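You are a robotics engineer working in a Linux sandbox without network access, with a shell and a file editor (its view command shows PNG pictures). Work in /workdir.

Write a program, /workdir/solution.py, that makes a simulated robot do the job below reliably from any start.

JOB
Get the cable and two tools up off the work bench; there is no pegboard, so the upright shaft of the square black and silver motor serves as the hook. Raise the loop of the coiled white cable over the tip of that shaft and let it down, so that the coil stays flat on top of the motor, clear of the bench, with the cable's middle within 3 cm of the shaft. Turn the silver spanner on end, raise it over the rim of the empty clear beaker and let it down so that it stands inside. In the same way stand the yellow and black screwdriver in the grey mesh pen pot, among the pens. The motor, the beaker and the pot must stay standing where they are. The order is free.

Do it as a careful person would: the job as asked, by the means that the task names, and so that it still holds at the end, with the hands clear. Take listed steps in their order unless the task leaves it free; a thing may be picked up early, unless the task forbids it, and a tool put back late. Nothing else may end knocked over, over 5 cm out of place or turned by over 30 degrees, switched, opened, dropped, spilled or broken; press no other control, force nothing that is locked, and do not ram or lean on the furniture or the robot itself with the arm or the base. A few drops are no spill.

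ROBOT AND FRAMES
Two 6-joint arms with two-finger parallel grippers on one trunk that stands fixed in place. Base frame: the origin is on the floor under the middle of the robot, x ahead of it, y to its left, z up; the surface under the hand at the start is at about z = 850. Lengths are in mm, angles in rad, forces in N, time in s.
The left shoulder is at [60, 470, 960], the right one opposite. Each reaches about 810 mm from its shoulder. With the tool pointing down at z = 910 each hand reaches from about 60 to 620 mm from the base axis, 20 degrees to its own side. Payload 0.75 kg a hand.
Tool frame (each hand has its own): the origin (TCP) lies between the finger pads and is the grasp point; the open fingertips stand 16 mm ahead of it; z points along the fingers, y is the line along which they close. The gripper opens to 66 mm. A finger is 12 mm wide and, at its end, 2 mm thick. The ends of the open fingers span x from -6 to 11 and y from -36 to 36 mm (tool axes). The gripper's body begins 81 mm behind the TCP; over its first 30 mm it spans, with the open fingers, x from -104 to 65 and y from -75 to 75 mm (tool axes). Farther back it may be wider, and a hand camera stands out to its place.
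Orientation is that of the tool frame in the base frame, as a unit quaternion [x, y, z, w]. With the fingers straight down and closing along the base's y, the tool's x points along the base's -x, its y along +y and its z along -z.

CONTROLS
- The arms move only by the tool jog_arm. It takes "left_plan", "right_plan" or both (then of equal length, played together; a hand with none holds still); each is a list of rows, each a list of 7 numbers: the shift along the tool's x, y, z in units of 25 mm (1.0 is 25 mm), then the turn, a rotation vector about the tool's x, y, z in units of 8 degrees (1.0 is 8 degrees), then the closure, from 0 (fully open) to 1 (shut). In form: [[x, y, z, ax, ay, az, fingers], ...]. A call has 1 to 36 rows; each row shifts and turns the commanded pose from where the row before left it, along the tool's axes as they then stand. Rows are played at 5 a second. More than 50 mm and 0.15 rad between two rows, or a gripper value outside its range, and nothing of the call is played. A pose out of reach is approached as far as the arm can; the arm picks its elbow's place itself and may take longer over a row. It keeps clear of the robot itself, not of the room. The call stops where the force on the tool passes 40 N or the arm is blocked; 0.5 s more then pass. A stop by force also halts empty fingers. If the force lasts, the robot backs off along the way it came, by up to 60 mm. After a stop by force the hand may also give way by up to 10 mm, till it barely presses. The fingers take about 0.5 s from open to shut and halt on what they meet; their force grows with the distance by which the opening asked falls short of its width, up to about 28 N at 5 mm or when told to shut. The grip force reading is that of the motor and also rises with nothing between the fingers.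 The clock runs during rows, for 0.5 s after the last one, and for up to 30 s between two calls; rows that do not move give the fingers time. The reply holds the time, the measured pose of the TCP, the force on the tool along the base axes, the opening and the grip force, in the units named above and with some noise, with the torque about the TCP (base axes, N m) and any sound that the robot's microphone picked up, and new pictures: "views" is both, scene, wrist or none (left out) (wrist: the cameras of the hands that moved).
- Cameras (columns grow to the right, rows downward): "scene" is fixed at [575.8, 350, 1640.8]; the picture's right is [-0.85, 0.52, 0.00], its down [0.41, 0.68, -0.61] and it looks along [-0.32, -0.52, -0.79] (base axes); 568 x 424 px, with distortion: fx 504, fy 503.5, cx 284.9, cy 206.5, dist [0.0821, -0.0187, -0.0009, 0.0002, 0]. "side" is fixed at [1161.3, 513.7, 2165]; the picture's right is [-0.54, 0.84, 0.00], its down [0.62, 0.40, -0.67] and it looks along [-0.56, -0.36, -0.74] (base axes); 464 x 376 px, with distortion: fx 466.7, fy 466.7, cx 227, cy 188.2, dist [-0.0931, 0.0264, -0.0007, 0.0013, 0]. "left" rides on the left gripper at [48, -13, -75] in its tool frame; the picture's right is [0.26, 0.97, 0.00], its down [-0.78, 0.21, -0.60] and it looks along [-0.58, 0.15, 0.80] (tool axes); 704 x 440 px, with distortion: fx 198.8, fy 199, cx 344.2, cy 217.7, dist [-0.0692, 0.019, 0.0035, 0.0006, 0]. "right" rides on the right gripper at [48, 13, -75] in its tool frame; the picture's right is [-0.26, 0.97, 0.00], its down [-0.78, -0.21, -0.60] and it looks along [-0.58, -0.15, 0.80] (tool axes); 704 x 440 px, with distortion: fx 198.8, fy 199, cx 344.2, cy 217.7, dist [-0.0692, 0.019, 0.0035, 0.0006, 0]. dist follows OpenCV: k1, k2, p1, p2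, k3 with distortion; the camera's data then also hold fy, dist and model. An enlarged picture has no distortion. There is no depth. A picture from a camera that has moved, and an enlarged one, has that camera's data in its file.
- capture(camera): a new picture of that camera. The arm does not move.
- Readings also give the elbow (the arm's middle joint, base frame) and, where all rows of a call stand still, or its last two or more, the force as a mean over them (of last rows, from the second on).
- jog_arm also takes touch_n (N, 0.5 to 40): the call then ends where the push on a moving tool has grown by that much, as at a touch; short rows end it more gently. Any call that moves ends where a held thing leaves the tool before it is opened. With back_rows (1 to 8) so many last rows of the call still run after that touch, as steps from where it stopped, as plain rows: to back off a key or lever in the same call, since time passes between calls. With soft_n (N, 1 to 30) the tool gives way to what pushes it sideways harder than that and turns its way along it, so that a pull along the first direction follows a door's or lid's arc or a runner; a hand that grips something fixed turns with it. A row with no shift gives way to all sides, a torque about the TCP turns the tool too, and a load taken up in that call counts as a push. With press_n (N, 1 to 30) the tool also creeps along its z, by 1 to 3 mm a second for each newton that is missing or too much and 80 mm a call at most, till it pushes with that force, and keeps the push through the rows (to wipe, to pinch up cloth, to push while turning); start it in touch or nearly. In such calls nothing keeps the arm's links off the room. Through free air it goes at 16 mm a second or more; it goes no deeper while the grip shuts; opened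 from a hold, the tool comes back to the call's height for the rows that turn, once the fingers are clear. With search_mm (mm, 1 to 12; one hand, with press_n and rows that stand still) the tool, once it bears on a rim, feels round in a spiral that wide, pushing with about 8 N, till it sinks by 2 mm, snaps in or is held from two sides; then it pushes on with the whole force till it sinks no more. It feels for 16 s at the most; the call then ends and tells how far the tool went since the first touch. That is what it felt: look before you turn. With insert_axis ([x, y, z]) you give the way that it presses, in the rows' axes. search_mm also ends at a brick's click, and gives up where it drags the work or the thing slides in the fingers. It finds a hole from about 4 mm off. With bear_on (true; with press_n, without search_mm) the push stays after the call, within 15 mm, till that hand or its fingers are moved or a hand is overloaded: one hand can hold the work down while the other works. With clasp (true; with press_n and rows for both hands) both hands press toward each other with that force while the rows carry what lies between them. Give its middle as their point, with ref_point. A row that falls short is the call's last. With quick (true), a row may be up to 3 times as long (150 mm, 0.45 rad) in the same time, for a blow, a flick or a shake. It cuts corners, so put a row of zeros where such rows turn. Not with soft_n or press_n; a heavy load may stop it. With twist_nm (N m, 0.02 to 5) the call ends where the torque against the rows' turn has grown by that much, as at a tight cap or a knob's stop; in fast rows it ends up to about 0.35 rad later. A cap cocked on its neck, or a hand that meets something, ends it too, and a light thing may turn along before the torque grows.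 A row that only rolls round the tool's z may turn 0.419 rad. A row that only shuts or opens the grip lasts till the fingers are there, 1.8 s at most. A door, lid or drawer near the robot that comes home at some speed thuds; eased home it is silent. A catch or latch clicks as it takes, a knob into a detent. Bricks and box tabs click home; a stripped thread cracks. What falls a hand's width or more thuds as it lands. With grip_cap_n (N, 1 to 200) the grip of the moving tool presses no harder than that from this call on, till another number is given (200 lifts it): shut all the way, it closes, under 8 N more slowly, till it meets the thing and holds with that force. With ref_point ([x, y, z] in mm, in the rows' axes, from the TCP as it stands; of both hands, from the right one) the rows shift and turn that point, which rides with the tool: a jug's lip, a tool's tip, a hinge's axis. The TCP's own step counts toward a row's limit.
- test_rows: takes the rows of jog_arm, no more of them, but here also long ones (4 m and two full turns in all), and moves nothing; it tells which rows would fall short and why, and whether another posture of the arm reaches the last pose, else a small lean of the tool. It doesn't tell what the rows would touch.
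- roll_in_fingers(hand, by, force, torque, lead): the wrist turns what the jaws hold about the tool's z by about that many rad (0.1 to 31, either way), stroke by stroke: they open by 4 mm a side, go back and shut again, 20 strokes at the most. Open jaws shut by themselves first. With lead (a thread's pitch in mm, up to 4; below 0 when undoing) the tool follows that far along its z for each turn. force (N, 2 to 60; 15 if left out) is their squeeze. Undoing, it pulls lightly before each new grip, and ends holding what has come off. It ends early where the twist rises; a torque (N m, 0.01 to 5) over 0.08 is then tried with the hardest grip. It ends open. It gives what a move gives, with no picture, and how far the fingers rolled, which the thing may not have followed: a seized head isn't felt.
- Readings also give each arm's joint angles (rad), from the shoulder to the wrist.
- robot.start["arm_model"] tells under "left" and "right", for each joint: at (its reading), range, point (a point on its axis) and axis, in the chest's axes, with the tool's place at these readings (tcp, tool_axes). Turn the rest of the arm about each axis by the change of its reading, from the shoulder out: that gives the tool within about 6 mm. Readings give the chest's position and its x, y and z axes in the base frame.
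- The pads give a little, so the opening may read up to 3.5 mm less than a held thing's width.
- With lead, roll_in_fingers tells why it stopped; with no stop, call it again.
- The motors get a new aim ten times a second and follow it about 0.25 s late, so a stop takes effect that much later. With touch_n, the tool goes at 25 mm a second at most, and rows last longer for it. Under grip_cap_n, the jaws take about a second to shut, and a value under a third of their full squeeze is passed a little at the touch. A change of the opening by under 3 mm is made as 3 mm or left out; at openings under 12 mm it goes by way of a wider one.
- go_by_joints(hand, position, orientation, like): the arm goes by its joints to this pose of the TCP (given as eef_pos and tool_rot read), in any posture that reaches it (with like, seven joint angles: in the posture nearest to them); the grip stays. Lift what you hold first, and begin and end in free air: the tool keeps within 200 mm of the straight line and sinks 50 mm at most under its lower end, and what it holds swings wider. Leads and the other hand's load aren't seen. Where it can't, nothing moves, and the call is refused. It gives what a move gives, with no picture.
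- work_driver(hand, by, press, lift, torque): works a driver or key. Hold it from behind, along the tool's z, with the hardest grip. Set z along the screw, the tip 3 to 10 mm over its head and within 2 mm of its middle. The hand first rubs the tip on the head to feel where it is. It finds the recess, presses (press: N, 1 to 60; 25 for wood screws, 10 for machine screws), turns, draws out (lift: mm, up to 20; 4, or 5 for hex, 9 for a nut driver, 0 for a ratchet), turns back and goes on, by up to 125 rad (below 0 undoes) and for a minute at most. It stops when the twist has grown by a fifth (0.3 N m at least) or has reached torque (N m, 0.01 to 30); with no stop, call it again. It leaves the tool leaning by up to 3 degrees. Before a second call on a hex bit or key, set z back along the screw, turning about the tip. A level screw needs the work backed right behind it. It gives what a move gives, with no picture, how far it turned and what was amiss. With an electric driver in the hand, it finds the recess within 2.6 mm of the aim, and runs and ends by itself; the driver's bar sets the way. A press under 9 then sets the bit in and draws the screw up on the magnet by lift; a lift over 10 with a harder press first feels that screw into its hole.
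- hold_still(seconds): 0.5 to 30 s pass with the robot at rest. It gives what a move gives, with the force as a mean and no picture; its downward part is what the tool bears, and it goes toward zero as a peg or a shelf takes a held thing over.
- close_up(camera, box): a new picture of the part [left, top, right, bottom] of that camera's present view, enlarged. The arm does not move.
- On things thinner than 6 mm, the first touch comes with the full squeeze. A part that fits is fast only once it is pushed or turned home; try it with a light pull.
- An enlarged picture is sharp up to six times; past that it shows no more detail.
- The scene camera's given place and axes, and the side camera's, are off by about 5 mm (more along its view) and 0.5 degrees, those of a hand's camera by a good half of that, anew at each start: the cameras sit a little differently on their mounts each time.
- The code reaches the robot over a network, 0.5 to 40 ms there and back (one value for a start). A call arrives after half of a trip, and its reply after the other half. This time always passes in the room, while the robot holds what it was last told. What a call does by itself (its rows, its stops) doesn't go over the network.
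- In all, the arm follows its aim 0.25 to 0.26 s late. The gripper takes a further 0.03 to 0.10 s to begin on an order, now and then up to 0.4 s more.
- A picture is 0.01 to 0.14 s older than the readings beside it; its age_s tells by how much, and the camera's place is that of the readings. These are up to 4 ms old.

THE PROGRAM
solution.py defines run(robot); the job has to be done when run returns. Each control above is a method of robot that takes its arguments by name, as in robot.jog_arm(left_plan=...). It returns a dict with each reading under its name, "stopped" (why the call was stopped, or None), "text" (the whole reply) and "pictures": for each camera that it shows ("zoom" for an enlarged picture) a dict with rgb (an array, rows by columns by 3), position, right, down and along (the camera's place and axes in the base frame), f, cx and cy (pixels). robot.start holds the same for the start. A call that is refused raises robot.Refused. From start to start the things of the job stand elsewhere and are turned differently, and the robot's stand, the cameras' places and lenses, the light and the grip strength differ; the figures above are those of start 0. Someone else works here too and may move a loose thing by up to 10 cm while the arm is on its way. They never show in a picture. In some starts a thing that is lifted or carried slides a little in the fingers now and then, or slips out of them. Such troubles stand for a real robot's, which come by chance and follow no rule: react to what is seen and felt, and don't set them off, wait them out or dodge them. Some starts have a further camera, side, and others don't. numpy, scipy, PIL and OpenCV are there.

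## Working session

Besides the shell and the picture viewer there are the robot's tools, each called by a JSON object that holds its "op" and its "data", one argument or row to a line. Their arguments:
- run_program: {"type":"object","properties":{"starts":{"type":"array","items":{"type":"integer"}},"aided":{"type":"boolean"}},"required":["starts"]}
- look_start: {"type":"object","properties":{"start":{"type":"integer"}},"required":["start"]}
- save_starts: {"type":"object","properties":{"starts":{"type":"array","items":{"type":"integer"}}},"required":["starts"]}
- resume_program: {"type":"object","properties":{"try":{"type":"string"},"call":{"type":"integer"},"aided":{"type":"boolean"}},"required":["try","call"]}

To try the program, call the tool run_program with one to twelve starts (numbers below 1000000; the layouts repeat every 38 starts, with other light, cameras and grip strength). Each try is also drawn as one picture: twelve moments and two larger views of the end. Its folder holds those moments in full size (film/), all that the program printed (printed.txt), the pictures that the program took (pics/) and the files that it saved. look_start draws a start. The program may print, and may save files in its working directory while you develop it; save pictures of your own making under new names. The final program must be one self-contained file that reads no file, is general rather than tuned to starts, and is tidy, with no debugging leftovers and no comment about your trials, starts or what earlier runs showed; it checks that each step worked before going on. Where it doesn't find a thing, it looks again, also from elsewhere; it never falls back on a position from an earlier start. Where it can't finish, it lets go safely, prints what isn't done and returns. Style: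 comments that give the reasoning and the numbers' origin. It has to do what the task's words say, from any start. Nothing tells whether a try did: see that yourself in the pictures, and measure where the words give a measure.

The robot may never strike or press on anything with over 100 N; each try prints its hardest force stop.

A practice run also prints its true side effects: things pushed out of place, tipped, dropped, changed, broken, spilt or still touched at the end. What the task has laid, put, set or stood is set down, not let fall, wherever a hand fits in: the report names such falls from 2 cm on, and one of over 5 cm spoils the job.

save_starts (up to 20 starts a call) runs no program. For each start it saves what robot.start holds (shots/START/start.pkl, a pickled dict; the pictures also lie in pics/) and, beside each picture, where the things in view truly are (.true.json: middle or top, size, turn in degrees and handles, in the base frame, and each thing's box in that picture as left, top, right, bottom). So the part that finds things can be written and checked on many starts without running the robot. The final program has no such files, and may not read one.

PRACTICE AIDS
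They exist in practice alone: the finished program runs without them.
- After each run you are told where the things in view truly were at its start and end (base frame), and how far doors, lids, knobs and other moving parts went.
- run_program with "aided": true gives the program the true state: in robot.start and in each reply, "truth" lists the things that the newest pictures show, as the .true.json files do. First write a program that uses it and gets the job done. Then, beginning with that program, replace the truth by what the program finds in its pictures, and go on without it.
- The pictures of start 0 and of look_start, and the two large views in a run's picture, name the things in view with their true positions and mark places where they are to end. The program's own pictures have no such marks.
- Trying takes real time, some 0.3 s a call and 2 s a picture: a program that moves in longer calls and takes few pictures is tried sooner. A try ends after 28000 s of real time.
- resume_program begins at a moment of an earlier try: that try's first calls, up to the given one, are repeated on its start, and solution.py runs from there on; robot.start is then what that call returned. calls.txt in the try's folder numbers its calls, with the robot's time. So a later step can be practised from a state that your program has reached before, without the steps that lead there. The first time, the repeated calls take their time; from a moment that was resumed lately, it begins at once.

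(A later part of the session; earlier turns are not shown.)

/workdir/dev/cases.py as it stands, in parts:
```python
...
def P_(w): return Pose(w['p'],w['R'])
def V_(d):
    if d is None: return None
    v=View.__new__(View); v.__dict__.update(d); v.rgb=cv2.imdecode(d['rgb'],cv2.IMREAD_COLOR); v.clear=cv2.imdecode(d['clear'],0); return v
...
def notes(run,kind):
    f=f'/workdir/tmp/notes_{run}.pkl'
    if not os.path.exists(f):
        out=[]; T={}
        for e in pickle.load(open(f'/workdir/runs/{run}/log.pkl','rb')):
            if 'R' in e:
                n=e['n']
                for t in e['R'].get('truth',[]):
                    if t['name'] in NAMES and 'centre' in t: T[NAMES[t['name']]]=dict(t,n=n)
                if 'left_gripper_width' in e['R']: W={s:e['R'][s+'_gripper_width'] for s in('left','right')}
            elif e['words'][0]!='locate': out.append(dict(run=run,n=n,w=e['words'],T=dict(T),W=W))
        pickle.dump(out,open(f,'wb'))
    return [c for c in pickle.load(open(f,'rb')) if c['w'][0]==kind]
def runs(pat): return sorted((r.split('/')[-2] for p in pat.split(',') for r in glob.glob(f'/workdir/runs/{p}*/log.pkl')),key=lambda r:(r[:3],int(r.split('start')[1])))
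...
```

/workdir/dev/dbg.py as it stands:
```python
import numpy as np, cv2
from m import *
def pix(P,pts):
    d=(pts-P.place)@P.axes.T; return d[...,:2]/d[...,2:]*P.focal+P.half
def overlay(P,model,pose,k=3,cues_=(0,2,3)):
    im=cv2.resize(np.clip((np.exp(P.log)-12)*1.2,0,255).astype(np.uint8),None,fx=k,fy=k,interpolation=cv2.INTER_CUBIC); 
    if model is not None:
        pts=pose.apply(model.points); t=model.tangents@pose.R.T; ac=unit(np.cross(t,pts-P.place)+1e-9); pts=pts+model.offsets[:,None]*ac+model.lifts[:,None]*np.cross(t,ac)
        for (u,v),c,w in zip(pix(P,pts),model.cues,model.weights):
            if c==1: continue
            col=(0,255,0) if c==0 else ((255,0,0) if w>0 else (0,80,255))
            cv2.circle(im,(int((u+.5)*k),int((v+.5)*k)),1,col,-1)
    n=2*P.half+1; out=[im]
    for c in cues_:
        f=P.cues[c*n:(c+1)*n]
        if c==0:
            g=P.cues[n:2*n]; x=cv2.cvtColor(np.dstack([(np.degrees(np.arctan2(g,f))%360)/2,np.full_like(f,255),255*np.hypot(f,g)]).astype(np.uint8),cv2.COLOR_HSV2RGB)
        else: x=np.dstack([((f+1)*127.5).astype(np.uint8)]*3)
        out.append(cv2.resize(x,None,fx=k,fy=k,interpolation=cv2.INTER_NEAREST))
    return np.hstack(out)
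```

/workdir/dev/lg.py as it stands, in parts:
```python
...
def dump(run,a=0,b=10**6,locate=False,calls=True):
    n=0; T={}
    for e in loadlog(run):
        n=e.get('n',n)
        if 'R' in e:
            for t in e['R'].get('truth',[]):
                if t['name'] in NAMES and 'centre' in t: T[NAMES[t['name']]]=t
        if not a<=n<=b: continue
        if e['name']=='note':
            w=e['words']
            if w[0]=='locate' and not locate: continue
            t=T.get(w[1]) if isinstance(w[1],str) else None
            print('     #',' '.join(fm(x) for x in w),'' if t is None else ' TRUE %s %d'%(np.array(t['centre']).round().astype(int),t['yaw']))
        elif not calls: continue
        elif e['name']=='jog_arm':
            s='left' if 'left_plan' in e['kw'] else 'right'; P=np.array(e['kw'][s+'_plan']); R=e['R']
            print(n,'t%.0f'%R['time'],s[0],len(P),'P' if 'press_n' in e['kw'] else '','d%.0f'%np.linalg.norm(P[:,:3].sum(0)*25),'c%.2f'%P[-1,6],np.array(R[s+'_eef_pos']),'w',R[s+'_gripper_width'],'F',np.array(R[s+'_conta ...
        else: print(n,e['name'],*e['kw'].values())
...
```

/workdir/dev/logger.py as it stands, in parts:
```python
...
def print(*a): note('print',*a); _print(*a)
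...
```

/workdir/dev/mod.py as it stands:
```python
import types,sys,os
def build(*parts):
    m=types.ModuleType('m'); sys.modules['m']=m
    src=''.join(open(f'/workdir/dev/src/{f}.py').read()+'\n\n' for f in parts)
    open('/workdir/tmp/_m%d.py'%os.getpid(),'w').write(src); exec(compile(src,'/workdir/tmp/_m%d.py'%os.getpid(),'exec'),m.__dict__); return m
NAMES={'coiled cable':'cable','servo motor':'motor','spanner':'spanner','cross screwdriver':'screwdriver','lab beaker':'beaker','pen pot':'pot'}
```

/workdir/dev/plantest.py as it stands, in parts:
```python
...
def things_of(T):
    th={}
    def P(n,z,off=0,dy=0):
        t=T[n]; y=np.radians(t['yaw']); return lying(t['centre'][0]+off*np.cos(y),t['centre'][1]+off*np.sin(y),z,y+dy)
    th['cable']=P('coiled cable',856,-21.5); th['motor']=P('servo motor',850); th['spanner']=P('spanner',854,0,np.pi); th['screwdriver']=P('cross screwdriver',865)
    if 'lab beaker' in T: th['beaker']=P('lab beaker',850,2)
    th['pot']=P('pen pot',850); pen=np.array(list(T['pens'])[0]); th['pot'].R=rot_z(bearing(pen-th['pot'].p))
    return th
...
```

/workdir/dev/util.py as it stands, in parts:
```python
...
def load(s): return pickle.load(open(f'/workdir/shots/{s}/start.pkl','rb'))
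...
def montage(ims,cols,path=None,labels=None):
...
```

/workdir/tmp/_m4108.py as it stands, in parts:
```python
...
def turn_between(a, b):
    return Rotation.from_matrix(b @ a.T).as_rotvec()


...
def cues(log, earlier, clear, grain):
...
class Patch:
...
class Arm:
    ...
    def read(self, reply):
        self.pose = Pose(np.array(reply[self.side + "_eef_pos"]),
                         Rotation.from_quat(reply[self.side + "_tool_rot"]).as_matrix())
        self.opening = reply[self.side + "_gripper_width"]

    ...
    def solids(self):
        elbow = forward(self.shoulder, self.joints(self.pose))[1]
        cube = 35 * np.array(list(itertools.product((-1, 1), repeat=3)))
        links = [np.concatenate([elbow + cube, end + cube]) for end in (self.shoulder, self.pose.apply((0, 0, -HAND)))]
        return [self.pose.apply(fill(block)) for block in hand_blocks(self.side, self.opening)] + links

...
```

```bash
cd /workdir/dev; python lg.py 009_start2 | grep -n -B14 -A10 'stopped in row 1' | cut -c1-190 | head -60
```

```text
120-     # lookout spanner True <433 -277 854 az-130 el0> [[0.78 <428 -263 854 az-127 el0>] [0.54 <434 -268 854 az-134 el0>] [0.45 <409 -290 854 az50 el0>]] P <433 -278 1027 az48 el0>  TRUE 
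121-97 t174 r 3  d54 c0.36 [ 404.9 -293.7  976.8] w 41.5 F [14.7  6.9  3.4] 
122-98 t175 r 1  d10 c0.36 [ 402.4 -295.3  986.1] w 41.5 F [14.6  7.3  1. ] 
123-99 t176 r 6  d70 c0.36 [ 402.5 -294.1  928.3] w 41.5 F [2.6 1.8 6.3] 
124-100 t177 r 2  d12 c0.36 [ 401.2 -294.7  914.4] w 41.5 F [-1.6 -1.6  4.3] 
125-101 capture right
126-     # hover spanner 0.61 0.68 <428 -263 854 az-127 el0> <430 -272 854 az-128 el0> P <401 -295 914 az52 el0>  TRUE [ 439 -275  854] 49
127-102 t178 r 3  d30 c0.36 [ 404.9 -301.   887.8] w 41.5 F [1.6 2.2 5.7] 
128-103 t179 r 1  d3 c0.36 [ 404.3 -303.   886. ] w 41.5 F [2.6 2.8 6.1] 
129-104 t183 r 16 P d0 c0.36 [ 405.2 -303.1  868.4] w 41.5 F [2.1 1.1 8.5] 
130-105 t185 r 6 P d0 c0.36 [ 405.2 -303.1  868.3] w 41.5 F [2.  2.2 8.7] 
131-     # down spanner 2.30 <404 -303 866 az51 el0> <405 -303 868 az51 el0>  TRUE [ 439 -275  854] 49
132-106 t187 r 6 P d0 c1.00 [ 404.9 -303.   867.5] w 12.0 F [-0.1  0.1  6.9] 
133-     # shut spanner 12.00 <405 -303 868 az51 el0>  TRUE [ 434 -270  854] 51
134:107 t190 r 11  d130 c1.00 [ 401.6 -306.3  980.4] w 0.0 F [ 1.3 -1.2  0.8] stopped in row 11 (right hand): the held thing left the tool; the comm
135:     # print Setback: the right arm was stopped in row 11 (right hand): the held thing left the tool; the commanded pose is now the measured one. 
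136-108 t192 r 3  d30 c1.00 [ 401.1 -306.5  999.3] w 0.0 F [-1.7 -1.9 -8.4] 
137-109 t199 r 33  d219 c1.00 [ 191.3 -297.9 1139.6] w 0.0 F [7.6 8.  7.4] 
138-110 t199 r 1  d10 c1.00 [ 188.6 -300.2 1131.3] w 0.0 F [ 4.9 10.   9.5] 
139-111 close_up scene [216, 162, 368, 314]
140-     # in place cable scene 0.62 True <414 -16 926 az-136 el0> [407.8 -24.2 850. ] P <1 -30 15 az-59 el-20>  TRUE [402 -38 927] -134
141-112 capture scene
142-113 capture side
143-114 close_up scene [319, 3, 513, 271]
144-115 close_up side [152, 151, 298, 376]
145-116 t206 l 19  d183 c0.06 [ 339.2  293.5 1027.5] w 61.4 F [-7.1  3.2 -2.8] 
--
307-252 capture right
308-     # lookout spanner True <412 -314 854 az-113 el0> [[0.73 <407 -295 854 az-110 el0>] [0.54 <412 -279 854 az-108 el0>] [0.46 <403 -304 854 az69 el0>]] P <412 -312 1028 az-113 el0>  TRU
309-253 t402 r 4  d70 c0.36 [ 422.7 -257.8  987.6] w 42.2 F [-13.   -9.4  -3.3] 
310-254 t404 r 6  d72 c0.36 [ 426.2 -254.1  920.7] w 42.2 F [3.4 1.2 6.7] 
311-255 t404 r 1  d7 c0.36 [ 422.1 -256.6  913.2] w 42.2 F [5.6 2.2 5.4] 
312-256 capture right
313-     # hover spanner 0.33 0.66 <407 -295 854 az-110 el0> <413 -300 854 az-110 el0> P <422 -257 913 az-109 el0>  TRUE [ 414 -306  854] 67
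314-257 t406 r 3  d28 c0.36 [ 425.8 -258.2  887.5] w 42.2 F [2.5 2.2 5.3] 
315-258 t406 r 1  d4 c0.36 [ 427.4 -260.8  885.6] w 42.2 F [2.8 2.  6.8] 
316-259 t410 r 16 P d0 c0.36 [ 429.2 -261.5  868. ] w 42.5 F [0.8 1.  6.3] 
317-260 t412 r 6 P d0 c0.36 [ 429.1 -261.5  868. ] w 42.2 F [2.3 1.1 7.9] 
318-     # down spanner 2.00 <427 -261 866 az-110 el0> <429 -262 868 az-109 el0>  TRUE [ 414 -306  854] 67
319-261 t414 r 6 P d0 c1.00 [ 427.5 -261.2  867.5] w 15.6 F [ 1.1  1.8 11. ] 
320-     # shut spanner 15.60 <428 -261 868 az-109 el0>  TRUE [ 412 -305  854] 69
321:262 t417 r 11  d130 c1.00 [ 425.8 -264.4  978. ] w 0.0 F [ 0.5 -1.1 -0.2] stopped in row 11 (right hand): the held thing left the tool; the comm
322:     # print Setback: the right arm was stopped in row 11 (right hand): the held thing left the tool; the commanded pose is now the measured one. 
323-263 t419 r 3  d32 c1.00 [ 425.  -264.9 1001.3] w 0.0 F [-3.  -3.3 -7.6] 
324-264 t422 r 12  d266 c1.00 [ 191.  -297.3 1138.7] w 0.0 F [7.1 7.8 8. ] 
325-265 t422 r 1  d9 c1.00 [ 188.6 -301.  1130.9] w 0.0 F [4.6 8.3 9.8] 
326-266 close_up scene [216, 162, 368, 314]
327-     # in place cable scene 0.62 True <414 -15 926 az-135 el0> [407.8 -24.2 850. ] P <1 -30 15 az-59 el-20>  TRUE [402 -38 927] -134
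328-267 capture scene
329-268 capture side
330-269 close_up scene [207, 191, 381, 424]
331-270 close_up side [13, 96, 166, 290]
332-271 t433 r 30  d230 c0.36 [ 412.3 -295.9 1027.1] w 42.2 F [-13.7  -5.9  -6.5] 
--
335-274 capture side
336-275 capture right
337-     # lookout spanner True <427 -265 854 az-111 el0> [[0.76 <421 -261 854 az-108 el0>] [0.66 <422 -256 854 az-108 el0>] [0.55 <429 -266 854 az-116 el0>]] P <417 -295 1025 az67 el9>  TRU
338-276 t438 r 4  d85 c0.36 [ 435.7 -221.5  987.3] w 42.2 F [-15.1 -12.2  -6.1] 
339-277 t439 r 6  d70 c0.36 [ 437.2 -218.9  922.1] w 42.2 F [4.2 1.5 5.6] 
340-278 t440 r 1  d7 c0.36 [ 432.9 -220.2  914.7] w 42.2 F [4.5 3.6 5.1] 
```

View /workdir/runs/009_start2/film.png

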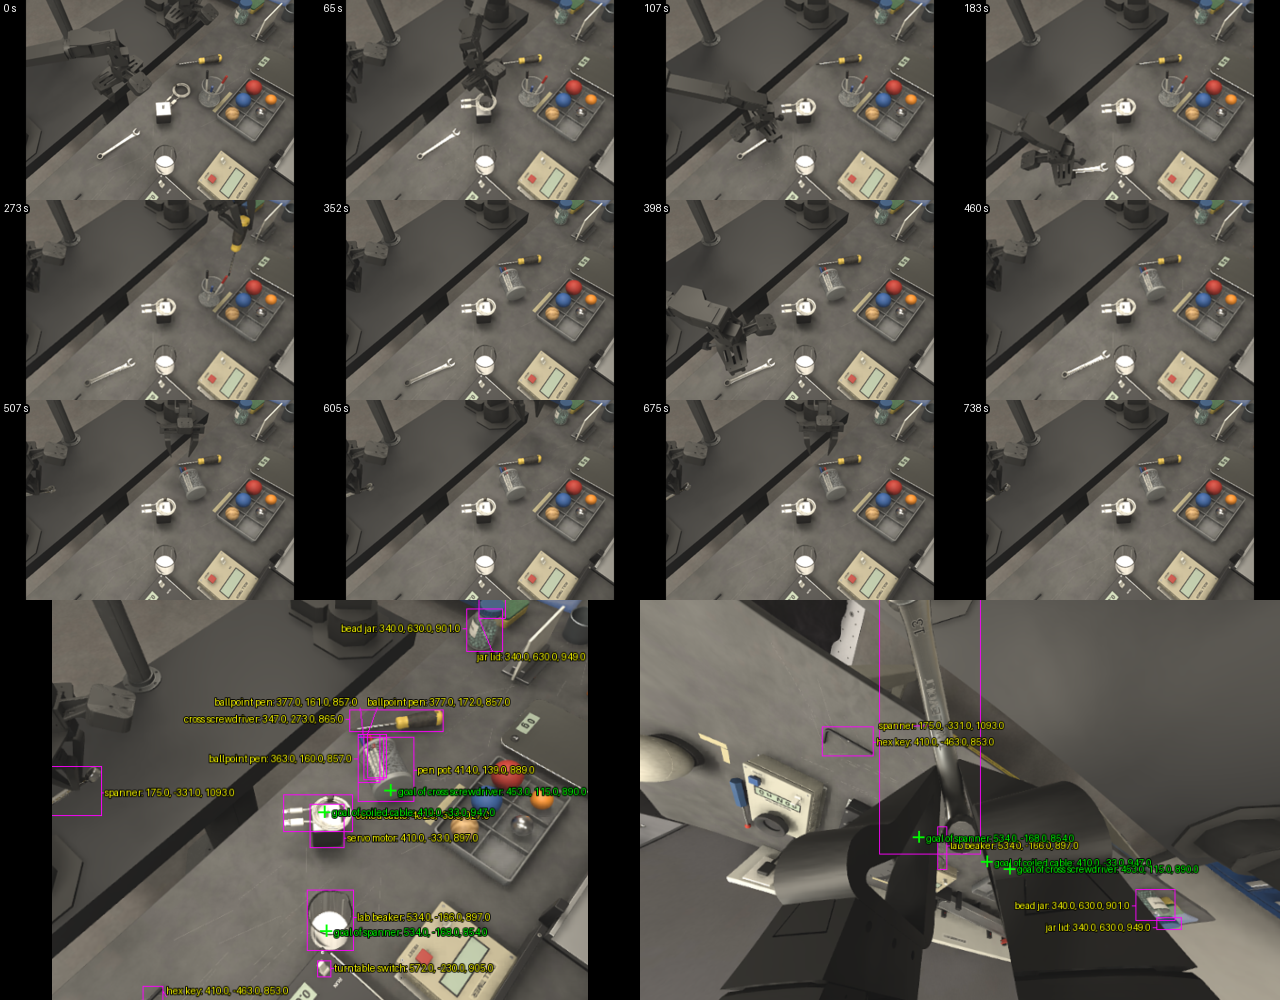

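```bash
cd /workdir/dev; cat exp2.py; cat ../runs/010_start2/printed.txt | cut -c1-260; python lg.py 009_start2 296 312 | cut -c1-200; grep -h "left the tool" ../runs/*/printed.txt | sort | uniq -c | cut -c1-150; grep -c "left the tool" ../runs/*/printed.txt
```

```text
def run(robot):
    R0=_Logged(robot); J=Job(R0); arm=J.arms[1]; model=MODELS['spanner']
    def true():
        for e in _LOG[::-1]:
            for t in e.get('R',{}).get('truth',[]):
                if t['name']=='spanner': return t
    def tp():
        t=true(); return lying(*t['centre'][:2],854,np.radians(t['yaw'])+np.pi)
    try:
        arm.closure=1-42/OPEN
        for spot,lean,how in TRIALS:
            try:
                arm.closure=1-42/OPEN
                J.rise(arm,930); R0.capture(camera='right')
                g=tp(); best=None
                for h in (0,np.pi):
                    Rg=pointing(h,np.radians(lean),True)
                    tips=np.array([(x,y,16) for x in(-5,7) for y in(-23,23)]); depth=(4+(tips@Rg[2]).min()-Rg[2,0])/Rg[2,2]
                    grip=Pose(np.array([spot,0,0.])-Rg@(1,0,depth),Rg); a=np.linalg.norm(turn_between(arm.pose.R,(g@grip).R))
                    if best is None or a<best[0]: best=a,grip
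                grip=best[1]; arm.move((g@grip).shifted(50*UP))
                patch=J.wrist_patch(arm,g.p,220); sc,th=fit([patch],model,g,(25,25,0),(0,0,.2))
                note('hover','spanner',sc,share(patch,model,th),g,th,patch,arm.pose)
                tool=th@grip; arm.move(tool.shifted(20*UP)); short=arm.lower(tool)
                patch=J.wrist_patch(arm,th.p,160); note('touch','spanner',short,th,patch,arm.pose)
                if how=='re':
                    arm.press(5,1-19/OPEN); arm.press(5,1-19/OPEN); z=arm.pose.p[2]
                if how=='hard':
                    arm.play([arm.aim]*6,[1-19/OPEN]*6,press_n=10,insert_axis=(-UP@arm.aim.R).tolist())
                    arm.play([arm.aim]*6,[1]*6,press_n=10,insert_axis=(-UP@arm.aim.R).tolist())
                else: arm.press(6,1.0)
                origin=arm.pose; out='%d %d %s: short %.1f dz %.1f w %.1f c0 %s'%(spot,lean,how,short,arm.pose.p[2]-tool.p[2],arm.opening,origin.inverse().apply(true()['centre']).round())
                try:
                    for h in (40,130):
                        arm.glide([origin.shifted(h*UP)],18); out+=' | w%.1f c%s t%d'%(arm.opening,arm.pose.inverse().apply(true()['centre']).round(),true()['tilt'])
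                    patch=J.wrist_patch(arm,(arm.pose@grip.inverse()).p,160); note('lifted','spanner',arm.pose@grip.inverse(),patch,arm.pose)
                    arm.move(origin.shifted(25*UP)); arm.lower(origin)
                finally: print(out)
                arm.set_fingers(42)
            except Setback as e: print('  ',str(e)[:80])
    except Exception: print(_tb.format_exc())
    finally: _pickle.dump(_LOG,open('log.pkl','wb'))
TRIALS=[(-30,0,'re'),(-30,0,'plain'),(-15,0,'plain'),(-30,10,'plain'),(-40,0,'re'),(30,0,'re'),(40,0,'hard'),(40,0,'re'),(40,0,'plain'),(-30,20,'re')]
-30 0 re: short 2.7 dz 1.8 w 13.9 c0 [-26.   1.  14.] | w13.9 c[-26.   1.  15.] t2
   the right arm was stopped in row 9 (right hand): the held thing left the tool; t
-30 0 plain: short 9.2 dz 9.2 w 3.8 c0 [-38.   1.  12.] | w3.8 c[-37.   1.  12.] t94
   the right arm was stopped in row 10 (right hand): the held thing left the tool; 
-15 0 plain: short 3.3 dz 2.2 w 3.4 c0 [-22.   1.   5.] | w3.4 c[-21.   2.   5.] t94
   the right arm was stopped in row 8 (right hand): the held thing left the tool; t
-30 10 plain: short 3.8 dz 2.8 w 3.4 c0 [-33.  -1.   1.] | w3.4 c[-33.  -0.   2.] t90 | w3.4 c[-34.   0.   3.] t92
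-40 0 re: short 4.1 dz 3.9 w 4.8 c0 [-51.   3.   7.] | w4.8 c[-51.   2.   9.] t94 | w4.8 c[-51.  -1.  16.] t95
30 0 re: short 3.0 dz 2.2 w 3.6 c0 [25.  3.  6.] | w3.6 c[25.  4.  5.] t91 | w3.6 c[25.  4.  6.] t93
40 0 hard: short 3.0 dz 2.0 w 3.6 c0 [35.  3.  6.] | w3.6 c[36.  4.  5.] t92 | w3.4 c[36.  5.  7.] t93
40 0 re: short 3.2 dz 2.0 w 3.6 c0 [35.  4.  6.] | w3.6 c[35.  4.  6.] t93 | w3.6 c[36.  5.  6.] t93
40 0 plain: short 3.1 dz 2.5 w 3.6 c0 [36.  3.  7.] | w3.6 c[36.  4.  5.] t92
   the right arm was stopped in row 7 (right hand): the held thing left the tool; t
-30 20 re: short 3.4 dz 3.0 w 13.9 c0 [-28.  -2.   6.] | w13.9 c[-29.  -1.   7.] t178 | w13.9 c[-29.   0.   8.] t178
296 capture side
297 capture right
     # lookout spanner True <431 -246 854 az-110 el0> [[0.75 <428 -241 854 az-108 el0>] [0.68 <429 -237 854 az-108 el0>] [0.52 <435 -246 854 az-115 el0>]] P <422 -276 1026 az68 el10>  TRUE [ 435 -252 
298 t475 r 2  d41 c0.36 [ 416.7 -279.   988.8] w 42.2 F [4.3 3.8 6.1] 
299 t475 r 1  d5 c0.36 [ 415.5 -282.3  985.1] w 42.2 F [4.8 2.6 4.7] 
300 t477 r 6  d68 c0.36 [ 413.5 -282.3  919.5] w 42.2 F [1.6 1.9 6.3] 
301 capture right
     # hover spanner 0.65 0.76 <428 -241 854 az-108 el0> <430 -250 854 az-110 el0> P <414 -282 920 az71 el10>  TRUE [ 435 -252  854] 68
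302 t478 r 3  d34 c0.36 [ 416.9 -290.4  886.9] w 42.2 F [1.5 1.4 5.4] 
303 t482 r 16 P d0 c0.36 [ 418.  -290.6  869. ] w 42.7 F [ 3.9  1.  14.8] 
304 t484 r 6 P d0 c0.36 [ 417.9 -290.6  869. ] w 42.5 F [ 3.8  0.5 11.5] 
     # down spanner 2.37 <415 -290 867 az69 el9> <418 -291 869 az69 el10>  TRUE [ 435 -252  854] 68
305 t485 r 6 P d0 c1.00 [ 413.6 -287.8  868.9] w 13.2 F [-0.2 -0.1 -2.2] stopped in row 1 (right hand): the force on the tool passed its limit 
     # print Setback: the right arm was stopped in row 1 (right hand): the force on the tool passed its limit at 40 N (the readings are from after the stop); the commanded pose is now the measured one
306 t488 r 12  d141 c1.00 [ 411.8 -288.2  997.6] w 12.0 F [ -0.1   0.4 -10.1] 
307 t494 r 30  d243 c1.00 [ 192.8 -297.3 1140.9] w 12.0 F [7.3 7.9 6.4] 
308 t495 r 1  d12 c1.00 [ 189.4 -300.8 1130.7] w 12.0 F [3.7 9.2 9.7] 
309 close_up scene [216, 162, 368, 314]
     # in place cable scene 0.62 True <415 -16 926 az-135 el0> [407.8 -24.2 850. ] P <1 -30 15 az-59 el-20>  TRUE [402 -38 927] -134
310 capture scene
311 capture side
312 close_up scene [142, 125, 471, 415]
      1    the right arm was stopped in row 10 (right hand): the held thing left the tool; 
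      1    the right arm was stopped in row 7 (right hand): the held thing left the tool; t
      1    the right arm was stopped in row 8 (right hand): the held thing left the tool; t
      1    the right arm was stopped in row 9 (right hand): the held thing left the tool; t
      1 Setback: the left arm was stopped in row 7 (left hand): the held thing left the tool; the commanded pose is now the measured one.
      6 Setback: the right arm was stopped in row 11 (right hand): the held thing left the tool; the commanded pose is now the measured one.
      1 Setback: the right arm was stopped in row 3 (right hand): the held thing left the tool; the commanded pose is now the measured one.
      1 Setback: the right arm was stopped in row 4 (right hand): the held thing left the tool; the commanded pose is now the measured one.
      1 Setback: the right arm was stopped in row 7 (right hand): the held thing left the tool; the commanded pose is now the measured one.
      1 Setback: the right arm was stopped in row 9 (right hand): the held thing left the tool; the commanded pose is now the measured one.
../runs/003_start0/printed.txt:0
../runs/004_start3/printed.txt:0
../runs/004_start5/printed.txt:0
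../runs/005_start14/printed.txt:0
../runs/005_start7/printed.txt:0
../runs/006_start1/printed.txt:1
../runs/006_start2/printed.txt:1
../runs/008_start1/printed.txt:0
../runs/008_start12/printed.txt:1
../runs/008_start4/printed.txt:2
../runs/008_start6/printed.txt:0
../runs/009_start14/printed.txt:1
../runs/009_start18/printed.txt:0
../runs/009_start2/printed.txt:4
../runs/009_start21/printed.txt:0
../runs/009_start24/printed.txt:0
../runs/009_start25/printed.txt:0
../runs/009_start27/printed.txt:0
../runs/009_start3/printed.txt:0
../runs/009_start32/printed.txt:0
../runs/009_start33/printed.txt:0
../runs/009_start34/printed.txt:1
../runs/009_start9/printed.txt:0
../runs/010_start2/printed.txt:4
```

```bash
cd /workdir/dev; cat > /tmp/t4.py <<'E'
import sys; sys.path.insert(0,'/workdir/dev')
from lg import *
import glob
for f in sorted(glob.glob('/workdir/runs/*/log.pkl')):
    run=f.split('/')[-2]
    if 'left the tool' not in open(f.replace('log.pkl','printed.txt')).read(): continue
    L=[e for e in pickle.load(open(f,'rb')) if 'R' in e]
    for i,e in enumerate(L):
        if e['R'].get('stopped') and 'left the tool' in e['R']['stopped']:
            s='left' if 'left_plan' in e['kw'] else 'right'
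            j=max(k for k in range(i) if 'press_n' in L[k]['kw'])
            p0=np.array(L[j]['R'][s+'_eef_pos']); p=np.array(e['R'][s+'_eef_pos'])
            T0={t['name']:t for k in range(j+1) for t in L[k]['R'].get('truth',[]) if t['name'] in NAMES and 'centre' in t}
            nm=min(('spanner','coiled cable','cross screwdriver'),key=lambda n:np.linalg.norm(T0[n]['centre']-p0))
            T1={t['name']:t for k in range(min(i+8,len(L))) for t in L[k]['R'].get('truth',[]) if t['name'] in NAMES and 'centre' in t}
            print(run,e['n'],nm,'w',L[j]['R'][s+'_gripper_width'],'moved',(p-p0).round(),'dt %.1f'%(e['R']['time']-L[j]['R']['time']),'landed',(np.array(T1[nm]['centre'])-T0[nm]['centre']).round(),T1[nm].get('tilt'))
E
python /tmp/t4.py
```

```text
006_start1 20 coiled cable w 9.1 moved [-2. -3. 96.] dt 2.7 landed [-21.  -2.   0.] 0
006_start2 43 spanner w 16.1 moved [ -2.  -4. 111.] dt 3.3 landed [71. 42.  0.] 179
008_start12 62 spanner w 15.1 moved [ -3.  -2. 115.] dt 3.0 landed [ -5. -34.   0.] 1
008_start4 59 spanner w 13.8 moved [ 25. -28. 147.] dt 5.8 landed [ -16. -110.    0.] 179
008_start4 120 cross screwdriver w 30.7 moved [ 20. -10. 138.] dt 5.1 landed [32. 23. 10.] 50
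009_start14 73 spanner w 14.8 moved [ -0.  -0. -16.] dt 1.9 landed [ 73.  53. -70.] 158
009_start2 61 spanner w 16.3 moved [ -2.  -4. 111.] dt 4.3 landed [84. 29.  0.] 1
009_start2 107 spanner w 12.0 moved [ -3.  -3. 113.] dt 3.1 landed [-20. -36.   0.] 1
009_start2 262 spanner w 15.6 moved [ -2.  -3. 110.] dt 3.3 landed [15. 33.  0.] 1
009_start2 284 spanner w 16.8 moved [ -2.  -3. 109.] dt 3.2 landed [ 9. 19.  0.] 1
009_start34 84 spanner w 15.0 moved [-0.  0. -2.] dt 1.1 landed [-39. -68. -96.] 90
010_start2 15 spanner w 13.9 moved [  4.   2. 124.] dt 4.1 landed [12. 22.  8.] 90
010_start2 25 spanner w 3.8 moved [  2.   3. 129.] dt 4.3 landed [17. 36. -1.] 90
010_start2 36 spanner w 3.4 moved [  2.   1. 118.] dt 4.1 landed [ 9.  9. -1.] 90
010_start2 151 spanner w 3.6 moved [ 0. -0. 93.] dt 3.6 landed [-5. -7.  0.] 90
```

```bash
cd /workdir/dev; rm ../tmp/notes_*.pkl; python - <<'E'
s=open('cases.py').read()
s=s.replace("if 'left_gripper_width' in e['R']: W={s:e['R'][s+'_gripper_width'] for s in('left','right')}",
"if 'left_gripper_width' in e['R']: W={s:(e['R'][s+'_gripper_width'],np.array(e['R'][s+'_eef_pos']),np.array(e['R'][s+'_tool_rot'])) for s in('left','right')}")
open('cases.py','w').write(s)
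E
cat > /tmp/t5.py <<'E'
import sys; sys.path.insert(0,'/workdir/dev')
from cases import *
for r in runs('008,009'):
    cs=notes(r,'sight'); print(r,len(cs),[ (c['n'],c['w'][1][:2],len(c['w'])) for c in cs][:3])
c=notes('009_start32','sight')[0]; print(c['w'][8][0]['view']['size'], c['T']['spanner'])
E
python /tmp/t5.py
```

```text
008_start1 7 [(26, 'ca', 8), (34, 'ca', 8), (63, 'sp', 8)]
008_start4 7 [(24, 'ca', 8), (27, 'ca', 8), (32, 'ca', 8)]
008_start6 6 [(29, 'ca', 8), (37, 'ca', 8), (67, 'sp', 8)]
008_start12 9 [(25, 'ca', 8), (29, 'ca', 8), (35, 'ca', 8)]
009_start2 10 [(28, 'ca', 11), (36, 'ca', 11), (135, 'sc', 11)]
009_start3 6 [(27, 'ca', 11), (34, 'ca', 11), (64, 'sp', 11)]
009_start9 9 [(28, 'ca', 11), (31, 'ca', 11), (37, 'ca', 11)]
009_start14 8 [(26, 'ca', 11), (30, 'ca', 11), (36, 'ca', 11)]
009_start18 8 [(26, 'ca', 11), (29, 'ca', 11), (36, 'ca', 11)]
009_start21 7 [(27, 'ca', 11), (31, 'ca', 11), (37, 'ca', 11)]
009_start24 10 [(28, 'ca', 11), (31, 'ca', 11), (34, 'ca', 11)]
009_start25 9 [(25, 'ca', 11), (29, 'ca', 11), (37, 'ca', 11)]
009_start27 10 [(41, 'ca', 11), (45, 'ca', 11), (78, 'sp', 11)]
009_start32 11 [(25, 'ca', 11), (33, 'ca', 11), (97, 'sc', 11)]
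009_start33 10 [(42, 'ca', 11), (48, 'ca', 11), (76, 'sp', 11)]
009_start34 9 [(26, 'ca', 11), (33, 'ca', 11), (65, 'sp', 11)]
[568 421] {'name': 'spanner', 'centre': [307.0, -223.0, 854.0], 'size': [174.0, 30.0, 9.0], 'yaw': 97.0, 'tilt': 1, 'foot_top_z': [848.0, 859.0], 'handles': [[308.0, -222.0, 854.0]], 'n': 25}
```

```bash
cd /workdir/dev; cat > sg.py <<'E'
from cases import *
import types
S0=load(0)
def setup(c):
    w=c['w']; pose=P_(w[10]); side=min(c['W'],key=lambda s:np.linalg.norm(turn_between(Rotation.from_quat(c['W'][s][2]).as_matrix(),pose.R)))
    arm=Arm(types.SimpleNamespace(start=S0),side); arm.shoulder=arm.shoulder+pose.p-c['W'][side][1]; arm.pose=arm.aim=pose; arm.opening=c['W'][side][0]
    return arm
def raw(d):
    v,e=V_(d['view']),V_(d['earlier']); v.clear[:]=255
    # the ghost is the part of the old mask that does not touch the border
    n,lab=cv2.connectedComponents((e.clear==0).astype(np.uint8)); ghost=np.zeros_like(e.clear)
    for k in range(1,n):
        m=lab==k
        if e.rgb[m].mean()>0 and m.mean()<.25: ghost[m]=255
    e.rgb=cv2.inpaint(e.rgb,ghost,3,cv2.INPAINT_TELEA); e.clear[ghost>0]=255
    p=Patch(v,d['centre'],d['radius'],e); p.place=d['place']; p.was=Patch(e,d['centre'],d['radius']).log
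    return p
def silh(P,solids):
    m=np.zeros(P.clear.shape,np.uint8)
    for s in solids: cv2.fillConvexPoly(m,cv2.convexHull(np.round(pix(P,s)).astype(np.int32)),1)
    return m
if __name__=='__main__':
    ims=[];lab=[]
    for a in sys.argv[1:]:
        r,ns=a.split(':')
        for c in notes(r,'sight'):
            if str(c['n']) not in ns.split(','): continue
            arm=setup(c)
            for d in c['w'][8][:1]:
                P=raw(d); n=2*P.half+1
                im=np.clip((np.exp(P.log)-12)*1.5,0,255).astype(np.uint8).copy()
                for s in arm.solids(): cv2.polylines(im,[cv2.convexHull(np.round(pix(P,s)).astype(np.int32))],True,(0,255,0),1)
                ch=(P.log-P.was).mean(2); ch-=np.median(ch[P.clear>0])
                x=np.hstack([im,np.dstack([np.clip(128+ch*150,0,255).astype(np.uint8)]*3),np.dstack([(P.cues[7*n:]*255).astype(np.uint8)]*3)])
                ims.append(cv2.resize(x,(1050,350))); lab.append('%s %d'%(r,c['n']))
    montage(ims,1,'../tmp/a.png',lab)
E
python - <<'E'
import sys; sys.path.insert(0,'/workdir/dev')
from cases import *
for r in ('009_start2','009_start14','009_start32','009_start34'): print(r,[(c['n'],c['w'][1][:2],c['w'][9]) for c in notes(r,'sight')])
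E
python sg.py 009_start2:135 009_start14:65,66,67,68 009_start32:97 009_start34:65
```

```text
009_start2 [(28, 'ca', False), (36, 'ca', True), (135, 'sc', False), (138, 'sc', False), (142, 'sc', False), (146, 'sc', False), (150, 'sc', False), (154, 'sc', False), (158, 'sc', False), (161, 'sc', False)]
009_start14 [(26, 'ca', False), (30, 'ca', False), (36, 'ca', True), (64, 'sp', False), (68, 'sp', False), (109, 'sc', False), (113, 'sc', False), (122, 'sc', True)]
009_start32 [(25, 'ca', False), (33, 'ca', True), (97, 'sc', False), (107, 'sc', True), (151, 'sp', False), (154, 'sp', False), (158, 'sp', False), (162, 'sp', False), (165, 'sp', False), (169, 'sp', False), (173, 'sp', False)]
009_start34 [(26, 'ca', False), (33, 'ca', True), (65, 'sp', False), (68, 'sp', False), (72, 'sp', False), (76, 'sp', False), (180, 'sc', False), (184, 'sc', False), (193, 'sc', True)]
```

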